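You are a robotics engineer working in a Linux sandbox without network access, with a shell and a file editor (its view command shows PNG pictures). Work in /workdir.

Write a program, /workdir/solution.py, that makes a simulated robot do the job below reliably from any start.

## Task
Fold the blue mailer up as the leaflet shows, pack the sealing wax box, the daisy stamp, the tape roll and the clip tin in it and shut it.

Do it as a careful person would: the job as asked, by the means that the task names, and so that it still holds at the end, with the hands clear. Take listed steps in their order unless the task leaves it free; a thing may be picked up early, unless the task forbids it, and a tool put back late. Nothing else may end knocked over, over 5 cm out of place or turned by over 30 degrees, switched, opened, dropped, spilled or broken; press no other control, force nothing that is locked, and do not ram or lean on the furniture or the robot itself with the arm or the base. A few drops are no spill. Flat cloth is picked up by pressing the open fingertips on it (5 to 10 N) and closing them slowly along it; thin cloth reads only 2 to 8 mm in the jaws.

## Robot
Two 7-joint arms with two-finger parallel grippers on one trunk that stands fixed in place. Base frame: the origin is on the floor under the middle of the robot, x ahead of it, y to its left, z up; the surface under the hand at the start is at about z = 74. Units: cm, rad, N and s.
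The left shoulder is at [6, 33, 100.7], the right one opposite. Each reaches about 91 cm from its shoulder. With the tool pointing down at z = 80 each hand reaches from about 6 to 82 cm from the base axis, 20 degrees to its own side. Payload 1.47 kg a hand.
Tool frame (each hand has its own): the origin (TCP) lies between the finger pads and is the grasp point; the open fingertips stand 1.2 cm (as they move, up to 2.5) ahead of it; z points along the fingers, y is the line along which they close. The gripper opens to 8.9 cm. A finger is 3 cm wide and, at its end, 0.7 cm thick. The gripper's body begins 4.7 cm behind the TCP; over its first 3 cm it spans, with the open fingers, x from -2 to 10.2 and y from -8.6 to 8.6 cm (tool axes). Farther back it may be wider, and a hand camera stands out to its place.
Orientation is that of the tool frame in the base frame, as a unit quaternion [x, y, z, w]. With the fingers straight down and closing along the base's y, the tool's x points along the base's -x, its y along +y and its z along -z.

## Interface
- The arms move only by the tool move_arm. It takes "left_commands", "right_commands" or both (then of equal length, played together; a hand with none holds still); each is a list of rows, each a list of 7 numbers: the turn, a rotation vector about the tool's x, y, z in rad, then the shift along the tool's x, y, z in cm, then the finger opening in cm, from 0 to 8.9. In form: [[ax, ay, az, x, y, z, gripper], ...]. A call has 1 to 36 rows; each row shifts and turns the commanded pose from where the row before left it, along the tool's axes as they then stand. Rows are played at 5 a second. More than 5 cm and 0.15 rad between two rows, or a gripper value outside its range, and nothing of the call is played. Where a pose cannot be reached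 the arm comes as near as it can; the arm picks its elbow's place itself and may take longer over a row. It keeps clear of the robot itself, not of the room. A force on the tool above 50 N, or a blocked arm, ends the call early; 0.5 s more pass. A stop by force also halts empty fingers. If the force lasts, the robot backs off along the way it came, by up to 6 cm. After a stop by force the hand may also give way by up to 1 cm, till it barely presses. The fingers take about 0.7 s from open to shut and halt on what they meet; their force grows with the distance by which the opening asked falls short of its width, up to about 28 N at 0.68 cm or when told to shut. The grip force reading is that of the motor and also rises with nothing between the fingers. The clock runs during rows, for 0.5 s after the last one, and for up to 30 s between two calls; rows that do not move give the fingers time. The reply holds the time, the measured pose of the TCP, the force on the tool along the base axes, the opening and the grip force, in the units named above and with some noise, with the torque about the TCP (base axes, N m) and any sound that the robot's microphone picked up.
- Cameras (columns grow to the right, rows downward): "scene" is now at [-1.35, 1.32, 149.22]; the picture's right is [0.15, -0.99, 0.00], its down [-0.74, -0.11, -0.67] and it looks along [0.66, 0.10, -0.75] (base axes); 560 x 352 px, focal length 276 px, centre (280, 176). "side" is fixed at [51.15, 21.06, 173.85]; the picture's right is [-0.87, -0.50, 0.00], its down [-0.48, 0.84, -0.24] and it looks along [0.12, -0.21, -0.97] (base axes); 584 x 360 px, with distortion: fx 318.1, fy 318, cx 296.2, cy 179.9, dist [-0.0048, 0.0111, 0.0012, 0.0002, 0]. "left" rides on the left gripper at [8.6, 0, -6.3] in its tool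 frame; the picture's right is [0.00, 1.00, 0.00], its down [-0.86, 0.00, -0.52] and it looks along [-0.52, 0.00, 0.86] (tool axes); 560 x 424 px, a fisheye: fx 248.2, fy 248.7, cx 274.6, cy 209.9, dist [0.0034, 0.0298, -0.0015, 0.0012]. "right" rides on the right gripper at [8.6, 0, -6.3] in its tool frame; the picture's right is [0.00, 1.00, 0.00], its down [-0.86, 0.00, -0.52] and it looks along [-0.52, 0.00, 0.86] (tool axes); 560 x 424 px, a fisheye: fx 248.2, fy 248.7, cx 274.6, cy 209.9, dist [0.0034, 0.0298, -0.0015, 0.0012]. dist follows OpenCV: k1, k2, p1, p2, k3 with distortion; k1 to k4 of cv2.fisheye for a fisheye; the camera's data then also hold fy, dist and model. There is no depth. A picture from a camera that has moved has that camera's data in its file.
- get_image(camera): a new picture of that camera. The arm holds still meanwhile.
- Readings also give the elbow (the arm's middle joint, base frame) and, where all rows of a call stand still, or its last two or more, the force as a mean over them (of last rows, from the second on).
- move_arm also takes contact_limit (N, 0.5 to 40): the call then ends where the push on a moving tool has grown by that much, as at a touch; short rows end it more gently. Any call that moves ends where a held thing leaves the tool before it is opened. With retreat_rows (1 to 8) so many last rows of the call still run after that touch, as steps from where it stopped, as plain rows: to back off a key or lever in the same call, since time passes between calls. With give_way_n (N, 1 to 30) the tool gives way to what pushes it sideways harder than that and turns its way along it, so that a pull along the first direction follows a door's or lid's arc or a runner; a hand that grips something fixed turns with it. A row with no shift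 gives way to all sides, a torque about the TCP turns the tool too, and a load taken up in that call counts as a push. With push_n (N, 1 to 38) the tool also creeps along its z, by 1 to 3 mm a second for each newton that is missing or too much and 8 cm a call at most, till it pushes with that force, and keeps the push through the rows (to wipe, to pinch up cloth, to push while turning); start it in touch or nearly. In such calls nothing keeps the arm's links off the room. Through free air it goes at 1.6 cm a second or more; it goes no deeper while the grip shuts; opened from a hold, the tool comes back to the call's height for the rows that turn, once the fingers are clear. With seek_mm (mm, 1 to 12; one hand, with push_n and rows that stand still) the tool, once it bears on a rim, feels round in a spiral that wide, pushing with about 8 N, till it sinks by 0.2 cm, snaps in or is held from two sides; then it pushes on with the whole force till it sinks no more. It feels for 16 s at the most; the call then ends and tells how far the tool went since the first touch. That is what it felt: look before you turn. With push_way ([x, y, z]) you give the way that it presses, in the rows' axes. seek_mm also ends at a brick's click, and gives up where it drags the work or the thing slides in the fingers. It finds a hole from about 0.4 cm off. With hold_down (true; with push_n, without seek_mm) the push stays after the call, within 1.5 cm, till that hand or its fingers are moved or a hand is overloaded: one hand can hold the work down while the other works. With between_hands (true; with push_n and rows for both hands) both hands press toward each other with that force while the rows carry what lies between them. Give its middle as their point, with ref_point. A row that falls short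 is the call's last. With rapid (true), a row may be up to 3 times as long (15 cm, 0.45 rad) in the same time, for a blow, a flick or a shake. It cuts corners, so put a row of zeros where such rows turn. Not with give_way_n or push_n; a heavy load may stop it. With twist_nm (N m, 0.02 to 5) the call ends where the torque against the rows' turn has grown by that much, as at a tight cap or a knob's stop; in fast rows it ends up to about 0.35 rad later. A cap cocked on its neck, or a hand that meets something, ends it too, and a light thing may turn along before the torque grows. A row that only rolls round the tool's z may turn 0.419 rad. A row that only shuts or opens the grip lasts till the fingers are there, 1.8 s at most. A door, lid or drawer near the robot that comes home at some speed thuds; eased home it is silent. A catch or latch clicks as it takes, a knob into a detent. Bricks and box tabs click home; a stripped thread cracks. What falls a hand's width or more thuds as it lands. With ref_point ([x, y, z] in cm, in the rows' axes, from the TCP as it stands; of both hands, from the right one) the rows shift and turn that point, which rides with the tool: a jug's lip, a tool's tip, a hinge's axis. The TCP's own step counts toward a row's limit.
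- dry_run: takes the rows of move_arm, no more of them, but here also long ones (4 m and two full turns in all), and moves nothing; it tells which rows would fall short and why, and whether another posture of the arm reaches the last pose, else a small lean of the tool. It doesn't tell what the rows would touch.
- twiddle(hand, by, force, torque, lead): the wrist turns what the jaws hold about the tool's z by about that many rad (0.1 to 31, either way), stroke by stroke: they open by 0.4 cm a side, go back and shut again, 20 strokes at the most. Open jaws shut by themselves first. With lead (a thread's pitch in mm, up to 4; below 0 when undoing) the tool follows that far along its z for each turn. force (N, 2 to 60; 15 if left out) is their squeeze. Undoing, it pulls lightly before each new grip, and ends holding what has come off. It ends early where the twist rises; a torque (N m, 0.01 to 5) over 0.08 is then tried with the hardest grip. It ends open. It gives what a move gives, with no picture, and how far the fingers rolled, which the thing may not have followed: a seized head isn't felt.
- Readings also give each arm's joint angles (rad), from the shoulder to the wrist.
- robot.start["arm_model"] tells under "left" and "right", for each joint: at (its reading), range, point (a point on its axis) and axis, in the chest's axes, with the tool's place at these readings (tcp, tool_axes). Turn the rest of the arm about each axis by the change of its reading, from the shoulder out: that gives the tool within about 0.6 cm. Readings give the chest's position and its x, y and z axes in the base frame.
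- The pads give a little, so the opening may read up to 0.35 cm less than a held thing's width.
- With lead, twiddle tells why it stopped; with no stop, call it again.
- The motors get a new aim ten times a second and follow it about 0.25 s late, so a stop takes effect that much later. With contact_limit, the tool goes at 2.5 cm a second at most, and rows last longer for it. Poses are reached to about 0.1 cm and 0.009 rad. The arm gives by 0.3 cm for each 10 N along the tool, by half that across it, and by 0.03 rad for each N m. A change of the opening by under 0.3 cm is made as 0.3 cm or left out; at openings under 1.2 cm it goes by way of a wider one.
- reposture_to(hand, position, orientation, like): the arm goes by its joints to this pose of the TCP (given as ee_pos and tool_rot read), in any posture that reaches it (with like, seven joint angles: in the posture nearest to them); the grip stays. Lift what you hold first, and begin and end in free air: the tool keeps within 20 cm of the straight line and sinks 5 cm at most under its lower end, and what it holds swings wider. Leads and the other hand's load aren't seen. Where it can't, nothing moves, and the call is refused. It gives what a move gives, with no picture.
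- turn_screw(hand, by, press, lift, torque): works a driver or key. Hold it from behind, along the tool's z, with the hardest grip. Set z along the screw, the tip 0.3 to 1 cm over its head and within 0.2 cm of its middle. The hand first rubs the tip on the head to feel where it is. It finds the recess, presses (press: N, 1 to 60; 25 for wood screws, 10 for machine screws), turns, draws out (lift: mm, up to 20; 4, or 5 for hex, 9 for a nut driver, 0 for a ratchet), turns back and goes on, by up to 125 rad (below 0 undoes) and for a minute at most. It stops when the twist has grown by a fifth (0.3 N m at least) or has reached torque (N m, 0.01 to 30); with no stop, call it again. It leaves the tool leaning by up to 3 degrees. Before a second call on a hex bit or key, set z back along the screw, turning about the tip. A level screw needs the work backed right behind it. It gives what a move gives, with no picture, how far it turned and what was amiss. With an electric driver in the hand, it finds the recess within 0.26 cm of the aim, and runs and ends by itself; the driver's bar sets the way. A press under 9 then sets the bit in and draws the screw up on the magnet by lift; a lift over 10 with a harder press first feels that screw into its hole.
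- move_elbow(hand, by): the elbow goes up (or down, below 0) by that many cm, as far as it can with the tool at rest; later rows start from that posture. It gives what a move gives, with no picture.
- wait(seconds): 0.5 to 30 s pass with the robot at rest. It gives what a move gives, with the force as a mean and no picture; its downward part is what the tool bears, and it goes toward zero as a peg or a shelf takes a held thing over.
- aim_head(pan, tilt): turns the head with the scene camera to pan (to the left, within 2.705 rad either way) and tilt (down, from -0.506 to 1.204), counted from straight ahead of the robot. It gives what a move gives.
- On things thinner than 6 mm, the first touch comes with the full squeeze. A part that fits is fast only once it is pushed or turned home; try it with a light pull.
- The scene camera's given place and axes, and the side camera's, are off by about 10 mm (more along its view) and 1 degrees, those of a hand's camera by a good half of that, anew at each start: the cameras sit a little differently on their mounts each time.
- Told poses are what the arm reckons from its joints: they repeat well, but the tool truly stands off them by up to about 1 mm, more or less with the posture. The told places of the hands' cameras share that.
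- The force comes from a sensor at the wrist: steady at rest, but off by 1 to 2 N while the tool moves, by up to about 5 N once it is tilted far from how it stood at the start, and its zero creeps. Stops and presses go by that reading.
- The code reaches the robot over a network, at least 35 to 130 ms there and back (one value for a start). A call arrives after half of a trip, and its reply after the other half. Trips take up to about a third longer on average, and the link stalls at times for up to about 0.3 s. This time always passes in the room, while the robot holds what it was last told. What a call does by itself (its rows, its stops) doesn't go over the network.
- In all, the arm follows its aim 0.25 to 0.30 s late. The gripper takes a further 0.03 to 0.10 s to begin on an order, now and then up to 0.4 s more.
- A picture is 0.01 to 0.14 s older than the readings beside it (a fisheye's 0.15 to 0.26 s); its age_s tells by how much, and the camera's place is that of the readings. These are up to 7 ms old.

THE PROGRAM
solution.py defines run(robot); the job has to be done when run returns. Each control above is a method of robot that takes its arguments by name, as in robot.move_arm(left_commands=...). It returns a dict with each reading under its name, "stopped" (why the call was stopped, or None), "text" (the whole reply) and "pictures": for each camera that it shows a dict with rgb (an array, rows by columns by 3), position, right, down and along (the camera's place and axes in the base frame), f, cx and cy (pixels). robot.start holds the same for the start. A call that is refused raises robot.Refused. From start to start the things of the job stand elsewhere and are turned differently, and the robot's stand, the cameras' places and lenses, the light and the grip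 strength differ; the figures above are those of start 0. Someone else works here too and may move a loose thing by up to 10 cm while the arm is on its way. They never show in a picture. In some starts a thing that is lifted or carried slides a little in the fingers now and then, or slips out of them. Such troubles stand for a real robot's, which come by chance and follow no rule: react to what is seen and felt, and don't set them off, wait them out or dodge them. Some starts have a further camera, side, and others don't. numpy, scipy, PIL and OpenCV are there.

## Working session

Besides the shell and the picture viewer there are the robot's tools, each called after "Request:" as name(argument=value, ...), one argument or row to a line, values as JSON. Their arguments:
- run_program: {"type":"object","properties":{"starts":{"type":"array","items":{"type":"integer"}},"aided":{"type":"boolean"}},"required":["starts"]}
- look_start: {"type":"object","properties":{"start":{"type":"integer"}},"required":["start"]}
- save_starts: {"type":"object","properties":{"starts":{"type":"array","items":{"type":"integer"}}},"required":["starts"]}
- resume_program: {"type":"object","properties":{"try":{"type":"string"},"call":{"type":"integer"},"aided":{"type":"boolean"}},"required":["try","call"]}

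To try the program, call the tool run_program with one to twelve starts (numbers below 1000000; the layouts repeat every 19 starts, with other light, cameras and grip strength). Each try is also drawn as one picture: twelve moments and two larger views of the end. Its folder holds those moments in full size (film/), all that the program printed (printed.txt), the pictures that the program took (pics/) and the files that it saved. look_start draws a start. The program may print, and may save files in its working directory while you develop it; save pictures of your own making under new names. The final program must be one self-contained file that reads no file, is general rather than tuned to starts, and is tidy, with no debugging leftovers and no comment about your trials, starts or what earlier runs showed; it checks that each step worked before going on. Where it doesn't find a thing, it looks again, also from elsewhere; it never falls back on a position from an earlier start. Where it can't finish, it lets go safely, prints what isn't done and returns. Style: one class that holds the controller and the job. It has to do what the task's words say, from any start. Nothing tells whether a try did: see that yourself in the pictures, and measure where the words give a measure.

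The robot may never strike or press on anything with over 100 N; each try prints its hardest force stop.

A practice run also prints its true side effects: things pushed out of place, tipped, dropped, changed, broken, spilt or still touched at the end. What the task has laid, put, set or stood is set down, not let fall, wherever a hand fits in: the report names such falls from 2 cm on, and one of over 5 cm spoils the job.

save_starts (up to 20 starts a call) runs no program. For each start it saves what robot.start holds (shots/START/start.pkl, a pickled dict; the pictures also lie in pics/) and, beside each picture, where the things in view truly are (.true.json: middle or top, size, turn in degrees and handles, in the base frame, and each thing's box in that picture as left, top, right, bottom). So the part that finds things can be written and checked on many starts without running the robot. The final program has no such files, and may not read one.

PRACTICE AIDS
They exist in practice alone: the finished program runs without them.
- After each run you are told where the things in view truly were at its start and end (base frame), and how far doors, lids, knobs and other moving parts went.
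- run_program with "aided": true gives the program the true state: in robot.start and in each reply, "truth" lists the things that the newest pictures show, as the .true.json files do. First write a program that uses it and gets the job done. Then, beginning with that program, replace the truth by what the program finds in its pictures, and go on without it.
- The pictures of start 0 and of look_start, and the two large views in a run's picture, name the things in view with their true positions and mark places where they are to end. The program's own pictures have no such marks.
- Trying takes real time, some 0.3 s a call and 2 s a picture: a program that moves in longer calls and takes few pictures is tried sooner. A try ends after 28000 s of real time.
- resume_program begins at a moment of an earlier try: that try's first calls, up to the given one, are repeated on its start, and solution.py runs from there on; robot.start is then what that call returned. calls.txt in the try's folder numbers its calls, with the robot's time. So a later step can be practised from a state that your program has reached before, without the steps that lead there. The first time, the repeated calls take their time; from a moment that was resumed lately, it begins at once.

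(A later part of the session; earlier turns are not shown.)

Request:
resume_program(
  try="045_start12",
  call=163,
  aided=true,
)

```text
start 12: the program ran to its end; ended at 482 s after 48 calls; force stops 0; side effects: gift stamp on the floor; gift tape on the floor; picture: runs/046_start12/film.png
truly, at the start (base frame, cm): blue mailer middle [59.0, 17.5, 74.1], turned -72.0 degrees; sealing wax box middle [56.3, -18.9, 75.4], turned 168.0 degrees; blue mailer inside top [59.4, 17.7, 74.2], turned -72.0 degrees; daisy stamp middle [67.8, -12.3, 75.5], turned 75.0 degrees; tape roll middle [66.7, -20.3, 75.4], turned 82.0 degrees; clip tin middle [56.9, -10.9, 75.4], turned 97.0 degrees; gift tray middle [61.3, -15.5, 74.6], turned 82.0 degrees; blue mailer front wall middle [51.0, 14.9, 74.1], turned to 0.0 degrees (shut 90.0, open 0.0); blue mailer left front ear middle [47.6, 25.7, 74.1], turned to -0.0 degrees (shut 90.0, open 0.0); blue mailer right front ear middle [54.6, 4.2, 74.1], turned to -0.0 degrees (shut 90.0, open 0.0); blue mailer left outer wall middle [55.3, 28.9, 74.1], turned to -0.0 degrees (shut 90.0, open 0.0); blue mailer right inner wall middle [64.6, 0.4, 74.1], turned to 0.0 degrees (shut 90.0, open 0.0); blue mailer left wall top middle [54.3, 31.8, 74.1], turned to 0.0 degrees (shut 90.0, open 0.0); blue mailer right wall top middle [63.7, 3.3, 74.1], turned to 0.0 degrees (shut 90.0, open 0.0); blue mailer right outer wall middle [62.7, 6.2, 74.1], turned to -0.0 degrees (shut 90.0, open 0.0); blue mailer left inner wall middle [53.4, 34.7, 74.1], turned to 0.0 degrees (shut 90.0, open 0.0)
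truly, at the end (base frame, cm): blue mailer middle [34.5, -3.3, 9.2], turned 113.0 degrees; sealing wax box middle [34.0, -1.5, 1.6], turned 23.0 degrees; blue mailer inside top [34.0, -3.4, 9.2], turned 113.0 degrees; daisy stamp middle [31.3, 8.8, 1.1], turned -57.0 degrees; tape roll middle [21.1, 19.4, 1.0], turned 158.0 degrees; clip tin middle [32.4, 1.8, 1.7], turned -7.0 degrees; gift tray middle [61.3, -15.5, 74.6], turned 82.0 degrees
truly, parts that move: blue mailer front wall turns from 90 (shut) to 0 (open) degrees: 0 at the start, 0 to 90.7 on the way, 90.6 at the end; blue mailer left front ear turns from 90 (shut) to 0 (open) degrees: -0 at the start, -0 to 89.8 on the way, 89.8 at the end; blue mailer right front ear turns from 90 (shut) to 0 (open) degrees: -0 at the start, -0 to 89.5 on the way, 89.5 at the end; blue mailer left outer wall turns from 90 (shut) to 0 (open) degrees: -0 at the start, -0 to 89.6 on the way, 89.6 at the end; blue mailer right inner wall turns from 90 (shut) to 0 (open) degrees: 0 at the start, 0 to 90.4 on the way, 90.3 at the end; blue mailer left wall top turns from 90 (shut) to 0 (open) degrees: 0 at the start, 0 to 88 on the way, 87.9 at the end; blue mailer right wall top turns from 90 (shut) to 0 (open) degrees: 0 at the start, 0 to 90.1 on the way, 90 at the end; blue mailer right outer wall turns from 90 (shut) to 0 (open) degrees: -0 at the start, -0 to 89.6 on the way, 89.6 at the end
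```

```bash
cd /workdir && ./lg | grep -v 'wait: \|^gift ' | cut -c1-190
```

```text
== /workdir/runs/046_start12
== wings after call 163
#164 fold_lid_wing ready r [0.4 0.7 -0.2 1.0 0.8 1.5 1.8] off 0.0 cost [0.0 0.0 0.0 0.0 0.0 0.0 0.0 0.3 0.3] 
#165 fold_lid_wing: R[7.8 -3.7 15.0] F[-1.0 0.9 0.4] g0.2 | [0.1 0.1 0.1] y0 t0 lid -13, Rwall top 90, back 90, Rback ear 90, Rinner 90, Router 90, Rfront ear 90
#166 fold_lid_wing ready l [-0.2 0.7 0.2 1.2 0.6 1.5 -0.0] off 0.0 cost [0.0 0.0 0.0 0.0 0.0 0.0 0.0 0.2 0.1] 
#167 fold_lid_wing: L[4.5 4.4 11.6] F[0.0 1.3 -1.5] | [0.2 0.1 0.1] y0 t0 Llid wing 164, Lwall top 88, Lback ear 90, Linner 92, Louter 90, Lfront ear 90
#169 fold_lid_wing: L[3.5 13.1 24.4] F[1.2 1.2 -1.1] | [0.2 0.1 0.1] y0 t0 Llid wing 96
#170 fold_lid_wing: R[10.1 -6.7 25.1] F[-0.6 1.3 0.6] g4.0 | [0.2 0.2 0.1] y0 t0 lid -15
#173 locate [54.2  8.6 74. ] 0.0 tilt 0 clock 407.7
#174 fold_lid_wing ready l [-0.2 0.6 0.4 1.2 0.4 1.5 1.7] off 0.0 cost [0.0 0.0 0.0 0.0 0.0 0.0 0.0 0.3 0.3] 
#175 fold_lid_wing: L[7.8 3.7 15.0] F[0.7 0.7 -0.1] g0.2 | [0.1 0.0 0.1] y0 t0 
#176 fold_lid_wing ready r [0.2 0.7 -0.1 1.2 0.8 1.4 0.1] off 0.0 cost [0.0 0.0 0.0 0.0 0.0 0.0 0.0 0.2 0.2] 
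#177 fold_lid_wing: R[4.5 -4.5 11.5] F[-1.5 1.1 -0.1] | [0.2 0.0 0.1] y0 t0 Rlid wing 164, lid -13
#179 fold_lid_wing: R[3.5 -13.0 24.3] F[-0.9 1.3 0.3] | [0.2 0.0 0.1] y0 t0 Rlid wing 96
#180 fold_lid_wing: L[10.1 6.8 25.0] F[1.3 1.2 -0.9] g4.0 | [0.2 0.0 0.1] y0 t0 lid -15
#183 locate [54.4  8.6 74. ] 0.0 tilt 0 clock 436.6
== shut after call 183
#185 shut ready r [0.6 0.6 -0.4 1.3 1.2 1.1 -0.2] off 0.0 cost [0.0 0.0 0.4 0.0 0.0 0.0 0.0 0.2 0.2] 
#186 shut: R[-7.0 -1.0 6.8] F[0.0 0.6 0.1] | [-19.9 -11.9 -64.8] y-157 t90 
   !! heard: thud, thud, thud []
#187 shut ready l [0.0 0.6 0.3 1.4 0.3 1.2 0.2] off 0.0 cost [0.0 0.0 0.0 0.0 0.0 0.0 0.0 0.2 4.1] 
#188 shut: L[8.5 -0.1 3.2] F[1.0 0.6 -0.3] | [-19.9 -11.9 -64.8] y-157 t90 
#189 shut: L[7.0 -0.1 3.3] F[1.0 0.1 -0.6] | [-19.9 -11.9 -64.8] y-157 t90 
#190 shut: R[-7.1 -1.0 5.9] F[-0.3 0.6 -0.1] | [-19.6 -11.9 -64.8] y-157 t90 
#191 shut: R[-8.0 -1.3 4.8] F[-0.2 0.7 -0.3] | [-19.6 -11.9 -64.8] y-157 t90 
#192 shut: R[-8.7 -1.7 3.7] F[0.0 0.7 0.0] | [-19.6 -11.9 -64.8] y-157 t90 
#193 shut: R[-8.3 -1.7 3.5] F[-0.2 0.4 -0.2] | [-19.6 -11.9 -64.8] y-157 t90 
#194 shut: R[-7.7 -1.6 4.2] F[-0.3 0.7 -0.1] | [-19.6 -11.9 -64.8] y-157 t90 
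#195 shut: R[-7.3 -1.7 5.4] F[-0.3 0.8 -0.3] | [-19.6 -11.9 -64.8] y-157 t90 
#196 shut: R[-6.7 -1.6 6.5] F[-0.3 0.6 -0.2] | [-19.6 -11.9 -64.8] y-157 t90 
#197 shut: R[-6.2 -1.7 7.6] F[-0.2 0.7 -0.4] | [-19.6 -11.9 -64.8] y-157 t90 
#198 shut: R[-5.6 -1.7 7.5] F[-0.3 0.6 0.0] | [-19.6 -11.9 -64.8] y-157 t90 
#199 shut: R[-5.9 -1.6 6.6] F[-0.2 0.5 0.0] | [-19.6 -11.9 -64.8] y-157 t90 
#200 shut: R[-6.1 -1.7 5.7] F[0.1 0.5 0.1] | [-19.6 -11.9 -64.8] y-157 t90 
#201 shut: R[-1.6 -1.1 10.5] F[-0.1 0.5 -0.1] | [-19.6 -11.9 -64.8] y-157 t90 
#202 shut: R[-1.9 -1.1 5.5] F[-0.2 0.5 -0.2] | [-19.6 -11.9 -64.8] y-157 t90 
#203 shut: R[-2.0 -1.0 20.5] F[-0.2 0.4 -0.3] | [-19.6 -11.9 -64.8] y-157 t90 
#204 shut: L[9.4 -0.1 15.7] F[1.1 0.5 -0.6] | [-19.6 -11.9 -64.8] y-157 t90 
#207 locate [34.5 -3.3 74. ] 203.0 tilt 90 clock 481.6
#209 : L[-22.3 -33.2 27.6] F[-0.3 0.1 0.0] R[-7.8 8.5 27.6] F[-0.4 -0.4 -0.2] | [0.0 0.0 -64.8] y0 t90 
gifts [('seali', '[-0.2 -1.9 -72.4]', -180, 0), ('daisy', '[-1.8 -12.4 -72.9]', -260, 0), ('tape ', '[3.5 -26.1 -73.0]', -45, 0), ('clip ', '[-0.1 -5.5 -72.3]', -210, 180)]
```

```bash
cd /workdir && ls
```

```text
__pycache__
a_head.py
armmodel.py
b_motion.py
c_vision.py
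cam.py
d_steps.py
dev.py
dry.py
e_pack.py
exp.py
exp_main.py
f_shut.py
fake.py
kin.py
lg
lib2.py
mk
model.py
mont.py
old
opt.py
packtest.py
pics
post.py
runs
shots
solution.py
start0
steps.py
tail.py
tmp
```

```bash
cd /workdir && cat a_head.py b_motion.py
```

```text
"""Folds the blue mailer, packs the four gifts into it and shuts it.

Places on the mailer are given in its own frame (u, v, z), in cm: the origin is the middle of its
floor on the table, u runs toward the lid and v to the left. Angles are in degrees. A tool attitude
is a triple: the lean from straight down toward x and toward y, and the heading of the tool's x.
A waypoint is (TCP position, attitude, finger opening).
"""
import re

import cv2
import numpy as np
from scipy.optimize import least_squares
from scipy.spatial import cKDTree
from scipy.spatial.transform import Rotation

LEFT, RIGHT = 'left', 'right'
HAND = {1: LEFT, -1: RIGHT}
DOWN, AHEAD = (0, 0, -1), (1, 0, 0)
FLIP = np.diag([1.0, -1.0, -1.0])
REST = {LEFT: ((42, 36, 104), (0, 0, 0), (-0.08, -0.4, 0, 2.25, 0, 1.29, -0.08)),
        RIGHT: ((45, -8, 104), (0, 0, 30), (0.57, -0.05, 0, 1.92, 0, 1.28, 0.05))}
# The gifts: length, width, height, whether round, and their places (u, v) in the mailer.
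GIFTS = {'sealing wax box': (8.0, 3.2, 2.0, False, (0.4, -4.5)), 'daisy stamp': (4.0, 3.0, 2.2, False, (-1.9, -0.35)),
         'tape roll': (4.1, 4.1, 2.0, True, (-1.7, 4.15)), 'clip tin': (4.3, 4.3, 2.0, True, (2.55, 2.2))}
# Spheres (x, y, z in the tool frame, radius) that cover a shut gripper and its camera.
GRIPPER = np.array([(0, 0, 1.2, 1.6), (0, 0, -2, 2), (0, 2.5, -6.5, 3), (0, -2.5, -6.5, 3), (9, 0, -8, 2),
                    (-4.5, 0, -11, 2.5), (0, 0, -13, 5.3)])


def sin(a):
    return np.sin(np.radians(a))


def cos(a):
    return np.cos(np.radians(a))


def turn(axis, angle):
    return Rotation.from_euler(axis, angle, degrees=True).as_matrix()


def unit(v):
    return np.asarray(v, float) / np.linalg.norm(v)


def fingertip(gap):
    """How far the fingertips stand ahead of the TCP at this opening."""
    return np.sqrt(5.5 ** 2 - (gap / 2 - 0.9) ** 2) - 3.0


def lean(azimuth, tilt, heading=None):
    """The attitude that points `tilt` off straight down, toward `azimuth`."""
    return np.array([tilt * cos(azimuth), tilt * sin(azimuth), azimuth if heading is None else heading])


def tool_axes(attitude):
    x, y, heading = attitude
    return Rotation.from_rotvec(np.radians([y, -x, 0])).as_matrix() @ turn('z', heading) @ FLIP


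def attitude_of(axes, near=0):
    """The inverse of tool_axes, with the heading taken within half a turn of `near`."""
    z = axes[:, 2]
    attitude = lean(np.degrees(np.arctan2(z[1], z[0])), np.degrees(np.arccos(np.clip(-z[2], -1, 1))), 0)
    x = (tool_axes(attitude) @ FLIP).T @ axes[:, 0]
    attitude[2] = (np.degrees(np.arctan2(x[1], x[0])) - near + 180) % 360 - 180 + near
    return attitude


def rectangle(u0, u1, v0, v1):
    return [(u0, v0), (u1, v0), (u1, v1), (u0, v1)]


def cut_out():
    """The panels of the blank: (parent, point on the crease, way out from it, outline when flat)."""
    tuck = [(21.8, 7.65), (24.6, 7.65), (26.2, 7), (26.9, 5.4)]
    ear = [(5.8, 8.84), (11, 8.84), (11, 11.2), (9.5, 13.8), (5.8, 13.8)]
    wing = [(11.35, 7.9), (11.6, 9), (12.3, 10.1), (13.3, 11.1), (14.6, 12), (16, 12.8), (19.75, 12.8), (21.4, 7.9)]
    panels = {'floor': (None, (0, 0), (1, 0), rectangle(-5.6, 5.6, -9.08, 9.08)),
              'front': ('floor', (-5.6, 0), (-1, 0), rectangle(-11.2, -5.6, -8.84, 8.84)),
              'back': ('floor', (5.6, 0), (1, 0), rectangle(5.6, 11.2, -8.84, 8.84)),
              'lid': ('back', (11.2, 0), (1, 0), rectangle(11.2, 21.8, -8, 8)),
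              'tuck': ('lid', (21.8, 0), (1, 0), tuck + [(u, -v) for u, v in tuck[::-1]])}
    for s, side in HAND.items():
        for name, parent, crease, outline in (
                ('front ear', 'front', 8.84, [(-u, v) for u, v in ear]),
                ('back ear', 'back', 8.84, ear),
                ('wall', 'floor', 9.08, rectangle(-5.55, 5.55, 9.08, 14.78)),
                ('wall top', side + ' wall', 14.78, rectangle(-5.4, 5.4, 14.78, 15.26)),
                ('inner wall', side + ' wall top', 15.26, [(-5.3, 15.26), (5.3, 15.26), (5, 20.7), (-5, 20.7)]),
                ('lid wing', 'lid', 7.9, wing)):
            panels[f'{side} {name}'] = (parent, (0, s * crease), (0, s), [(u, s * v) for u, v in outline])
    return panels


PANELS = cut_out()


def fold(angles):
    """Where each panel lies at these crease angles, as a 4 x 4 transform of the flat blank."""
    frames = {}
    for name, (parent, point, way, _) in PANELS.items():
        own = np.eye(4)
        own[:3, :3] = Rotation.from_rotvec(np.radians(angles.get(name, 0)) * np.array([way[1], -way[0], 0])).as_matrix()
        own[:3, 3] = (*point, 0) - own[:3, :3] @ (*point, 0) + (0, 0, 0 if parent else 0.09)
        frames[name] = frames[parent] @ own if parent else own
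    return frames


def on_panel(angles, name, u, v):
    """A point on the outside of a panel, and the way that a push there folds it."""
    frame = fold(angles)[name]
    return (frame @ (u, v, -0.09, 1))[:3], frame[:3, 2]


class Unfinished(Exception):
    """A step could not be done."""


class MailerJob:
    def __init__(self, robot):
        self.robot = robot
        self.reading = robot.start
        self.arms = robot.start['arm_model']
        self.chest = np.array(robot.start['chest position'])
        self.pose = {hand: self.measured_pose(hand, 0) for hand in (LEFT, RIGHT)}
        self.gap = {hand: min(8.9, robot.start[hand + '_finger_gap']) for hand in (LEFT, RIGHT)}
        self.random = np.random.default_rng(0)
        self.table = 74.0
        self.left_bound = 55.0
        self.angles = {}
        self.clicks = 0
        self.set_frame((60, 20), 0)

    # ---- Moving the arms

    def call(self, name, **arguments):
        reply = getattr(self.robot, name)(**arguments)
        if 'left_ee_pos' in reply:
            self.reading = reply
            self.clicks += 'click' in reply['text']
        return reply

    def measured_pose(self, hand, near):
        axes = Rotation.from_quat(self.reading[hand + '_tool_rot']).as_matrix()
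        return np.array(self.reading[hand + '_ee_pos'], float), attitude_of(axes, near)

    @staticmethod
    def subdivide(paths, step, swing):
        """Cuts paths that are played together into rows of at most `step` cm and `swing` rad."""
        rows = [[path[0]] for path in paths]
        for i in range(1, max(map(len, paths))):
            legs = [(row[-1], path[min(i, len(path) - 1)]) for row, path in zip(rows, paths)]
            size = max(max(np.linalg.norm(b[0] - a[0]) / step, np.radians(np.linalg.norm(b[1] - a[1])) / swing)
                       for a, b in legs)
            count = max(1, int(np.ceil(size - 1e-6)))
            for row, (a, b) in zip(rows, legs):
                row += [(a[0] + (b[0] - a[0]) * t, a[1] + (b[1] - a[1]) * t, b[2]) for t in np.arange(1, count + 1) / count]
        return rows

    @staticmethod
    def rows(points):
        """The move_arm rows that lead through these waypoints."""
        rows = []
        for (p, a, _), (q, b, gap) in zip(points, points[1:]):
            back = tool_axes(a).T
            rows.append([float(x) for x in (*Rotation.from_matrix(back @ tool_axes(b)).as_rotvec(), *back @ (q - p), gap)])
        return rows

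    def move_both(self, paths, step=4.0, swing=0.14, **options):
        """Takes each hand in `paths` through its waypoints; returns the last reply."""
        dense = dict(zip(paths, self.subdivide([[self.here(hand), *path] for hand, path in paths.items()], step, swing)))
        reply = self.call('move_arm', **{hand + '_commands': self.rows(points[:37]) for hand, points in dense.items()}, **options)
        short, stop = 'short' in reply['text'], reply['stopped']
        row = re.search(r'stopped in row (\d+)', reply['text'])
        done = int(row[1]) if row else 36
        remaining = {hand: [self.here(hand)] for hand in self.pose if stop}
        for hand, points in dense.items():
            place, attitude, self.gap[hand] = points[:done + 1][-1]
            self.pose[hand], remaining[hand] = (place, attitude), points[done + (not stop):]
        for hand, (place, attitude) in self.pose.items():
            got = self.measured_pose(hand, attitude[2])
            astray = np.linalg.norm(got[0] - place) > 0.45 or np.linalg.norm(got[1] - attitude) > 2.5
            if stop or (hand in paths and (short or (astray and np.linalg.norm(reply[hand + '_wrist_force']) < 3))):
                self.pose[hand] = got
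        if stop and 'left the tool' not in stop and 'contact_limit' in options:
            return reply
        if short or (stop and 'left the tool' not in stop):
            raise Unfinished('an arm was stopped or fell short')
        return self.move_both(remaining, step, swing, **options) if all(remaining.values()) else reply

    def move(self, hand, path, **options):
        return self.move_both({hand: path}, **options)

    def here(self, hand, shift=(0, 0, 0), gap=None):
        place, attitude = self.pose[hand]
        return place + shift, attitude, self.gap[hand] if gap is None else gap

    def chain(self, hand, joints):
        """TCP, tool axes, joint points and joint axes for each row of joint angles."""
        arm = self.arms[hand]
        axes, shift = np.tile(np.eye(3), (len(joints), 1, 1)), np.tile(self.chest, (len(joints), 1))
        points, shafts = [], []
        for i in range(7):
            points.append(axes @ arm['point'][i] + shift)
            shafts.append(axes @ unit(arm['axis'][i]))
            own = Rotation.from_rotvec(shafts[i] * (joints[:, i:i + 1] - arm['at'][i])).as_matrix()
            axes, shift = own @ axes, np.einsum('nij,nj->ni', own, shift - points[i]) + points[i]
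        return axes @ arm['tcp'] + shift, axes @ np.transpose(arm['tool_axes']), np.stack(points, 1), np.stack(shafts, 1)

    def follow(self, hand, joints, waypoint, rounds):
        """Brings each row of joint angles to a waypoint by least joint motion, as the arm does."""
        low, high = np.transpose(self.arms[hand]['range'])
        goal = tool_axes(waypoint[1])
        for _ in range(rounds):
            tcp, axes, points, shafts = self.chain(hand, joints)
            miss = np.c_[(waypoint[0] - tcp) / 30, Rotation.from_matrix(goal @ axes.transpose(0, 2, 1)).as_rotvec()]
            slope = np.concatenate([np.cross(shafts, tcp[:, None] - points) / 30, shafts], 2)
            room = np.minimum(joints - low, high - joints)
            eased = slope * np.clip(room / 0.4, 0.05, 1)[..., None]
            change = (eased @ np.linalg.solve(slope.transpose(0, 2, 1) @ eased + 2e-3 * np.eye(6), miss[..., None]))[..., 0]
            joints = np.clip(joints + change / np.maximum(1, np.abs(change).max(1, keepdims=True) / 0.3), low, high)
        ease = np.linalg.svd(slope, compute_uv=False)[:, -1]
        return joints, 30 * np.linalg.norm(miss, axis=1), room.min(1), ease, points

    def clearance(self, tcp, axes, gap):
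        """How far the gripper stays from the mailer at each of these poses."""
        spheres = np.r_[GRIPPER, [(0, s * (gap / 2 + 3), -4, 1.8) for s in HAND]]
        balls = tcp[..., None, :] + spheres[:, :3] @ np.swapaxes(axes, -1, -2)
        return (cKDTree(self.card_points()).query(balls)[0] - spheres[:, 3]).min(-1)

    def swing_cost(self, hand, start, end):
        """How near a joint-space move comes to the mailer and the table, and how far it bows out."""
        t = np.linspace(0, 1, 12)[:, None, None]
        tcp, axes, _, _ = self.chain(hand, (start + (end - start) * t).reshape(-1, 7))
        tcp, axes = tcp.reshape(12, -1, 3), axes.reshape(12, -1, 3, 3)
        lowest = (tcp[..., 2:] + axes[..., 2, :] @ GRIPPER[:, :3].T - GRIPPER[:, 3]).min(-1)
        clear = np.minimum(self.clearance(tcp, axes, self.gap[hand]), lowest - self.table - 2)
        bow = np.linalg.norm(tcp - tcp[0] - (tcp[-1] - tcp[0]) * t, axis=2)
        cost = 0.6 * np.maximum(0, 3 - clear) + 2 * np.maximum(0, 1 - clear) + 0.3 * np.maximum(0, bow - 14) + 0.02 * bow
        return cost.max(0) + 0.1 * np.linalg.norm(end - start, axis=1)

    def postures(self, hand, path):
        """Joint angles for the first waypoint, best first for playing the whole path and leaving again, and their cost."""
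        rest = np.array(REST[hand][2])
        seeds = rest + self.random.normal(size=(200, 7)) * (0.7, 0.5, 0.7, 0.3, 0.9, 0.3, 0.9)
        seeds[::3, 5] -= 2.1
        first = joints = self.follow(hand, seeds, path[0], 40)[0]
        side, cost = (1 if hand == LEFT else -1), np.zeros((7, len(seeds)))
        other = self.chain(HAND[-side], np.array([self.reading[HAND[-side] + '_joint angles']]))[2][0]
        other = cKDTree(np.r_[np.linspace(other[3], other[4], 8), other[6:]])
        for waypoint in self.subdivide([path], 2.5, 0.09)[0]:
            joints, miss, room, ease, points = self.follow(hand, joints, waypoint, 3)
            elbow = points[:, 3]
            cost = np.maximum(cost, [3 * (miss - 0.1), 3 * (0.5 - room), 12 * (0.17 - ease),
                                     0.3 * (points[..., 1].max(1) + 7 - self.left_bound),
                                     0.1 * (14 - side * elbow[:, 1]), 0.1 * (self.table + 24 - elbow[:, 2]),
                                     0.2 * (20 - other.query(np.linspace(elbow, points[:, 4], 4))[0].min(0))])
        now, rests = (np.tile(q, (len(seeds), 1)) for q in (self.reading[hand + '_joint angles'], rest))
        cost = np.r_[cost, [self.swing_cost(hand, now, first), self.swing_cost(hand, joints, rests)]]
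        order = np.argsort(cost.sum(0))
        self.plan_note = cost[:, order[0]]
        return first[order][:40:5], cost.sum(0).min()

    def reposture(self, hand, waypoint, postures):
        place, attitude = waypoint[:2]
        for joints in postures:
            try:
                self.call('reposture_to', hand=hand, position=[float(x) for x in place], like=[float(x) for x in joints],
                          orientation=[float(x) for x in Rotation.from_matrix(tool_axes(attitude)).as_quat()])
            except self.robot.Refused:
                continue
            self.pose[hand] = self.measured_pose(hand, attitude[2])
            return
        raise Unfinished(f'the {hand} arm found no way to its next place')

    def ready(self, hand, path):
        """Takes the hand to the start of a path, in a posture from which the arm can play all of it."""
        self.reposture(hand, path[0], self.postures(hand, path)[0])

    def rest(self, *hands):
        for hand in hands:
            self.reposture(hand, REST[hand], [REST[hand][2]] * 4)

    # ---- The mailer's frame

    def set_frame(self, middle, heading):
        self.origin = np.array([middle[0], middle[1], self.table])
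        self.heading = heading
        self.frame = turn('z', heading)

    def card_points(self):
        """Points about 1 cm apart on all panels, in the base frame."""
        points = []
        for name, frame in fold(self.angles).items():
            outline = np.array(PANELS[name][3])
            u, v = np.meshgrid(*(np.linspace(a, b, int(b - a) + 2) for a, b in zip(outline.min(0), outline.max(0))))
            points.append(np.c_[u.ravel(), v.ravel()] @ frame[:3, :2].T + frame[:3, 3])
        return np.concatenate(points) @ self.frame.T + self.origin

    def at(self, place, attitude, gap=0.0, spot=(0, 0, 0)):
        """The waypoint that puts a spot of the fingertips (tool axes, from their middle) at a place on the mailer."""
        attitude = self.frame @ attitude + (0, 0, self.heading)
        tip = np.add(spot, (0, 0, fingertip(gap)))
        return self.origin + self.frame @ place - tool_axes(attitude) @ tip, attitude, gap

    def touch(self, place, attitude, way=DOWN):
        """The waypoint that puts the corner of the shut fingertips that is foremost along `way` at a place."""
        x, y, _ = tool_axes(attitude).T @ unit(way)
        return self.at(place, attitude, 0.0, (1.5 * np.tanh(8 * x), 0.45 * np.tanh(4 * y), 0))
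```

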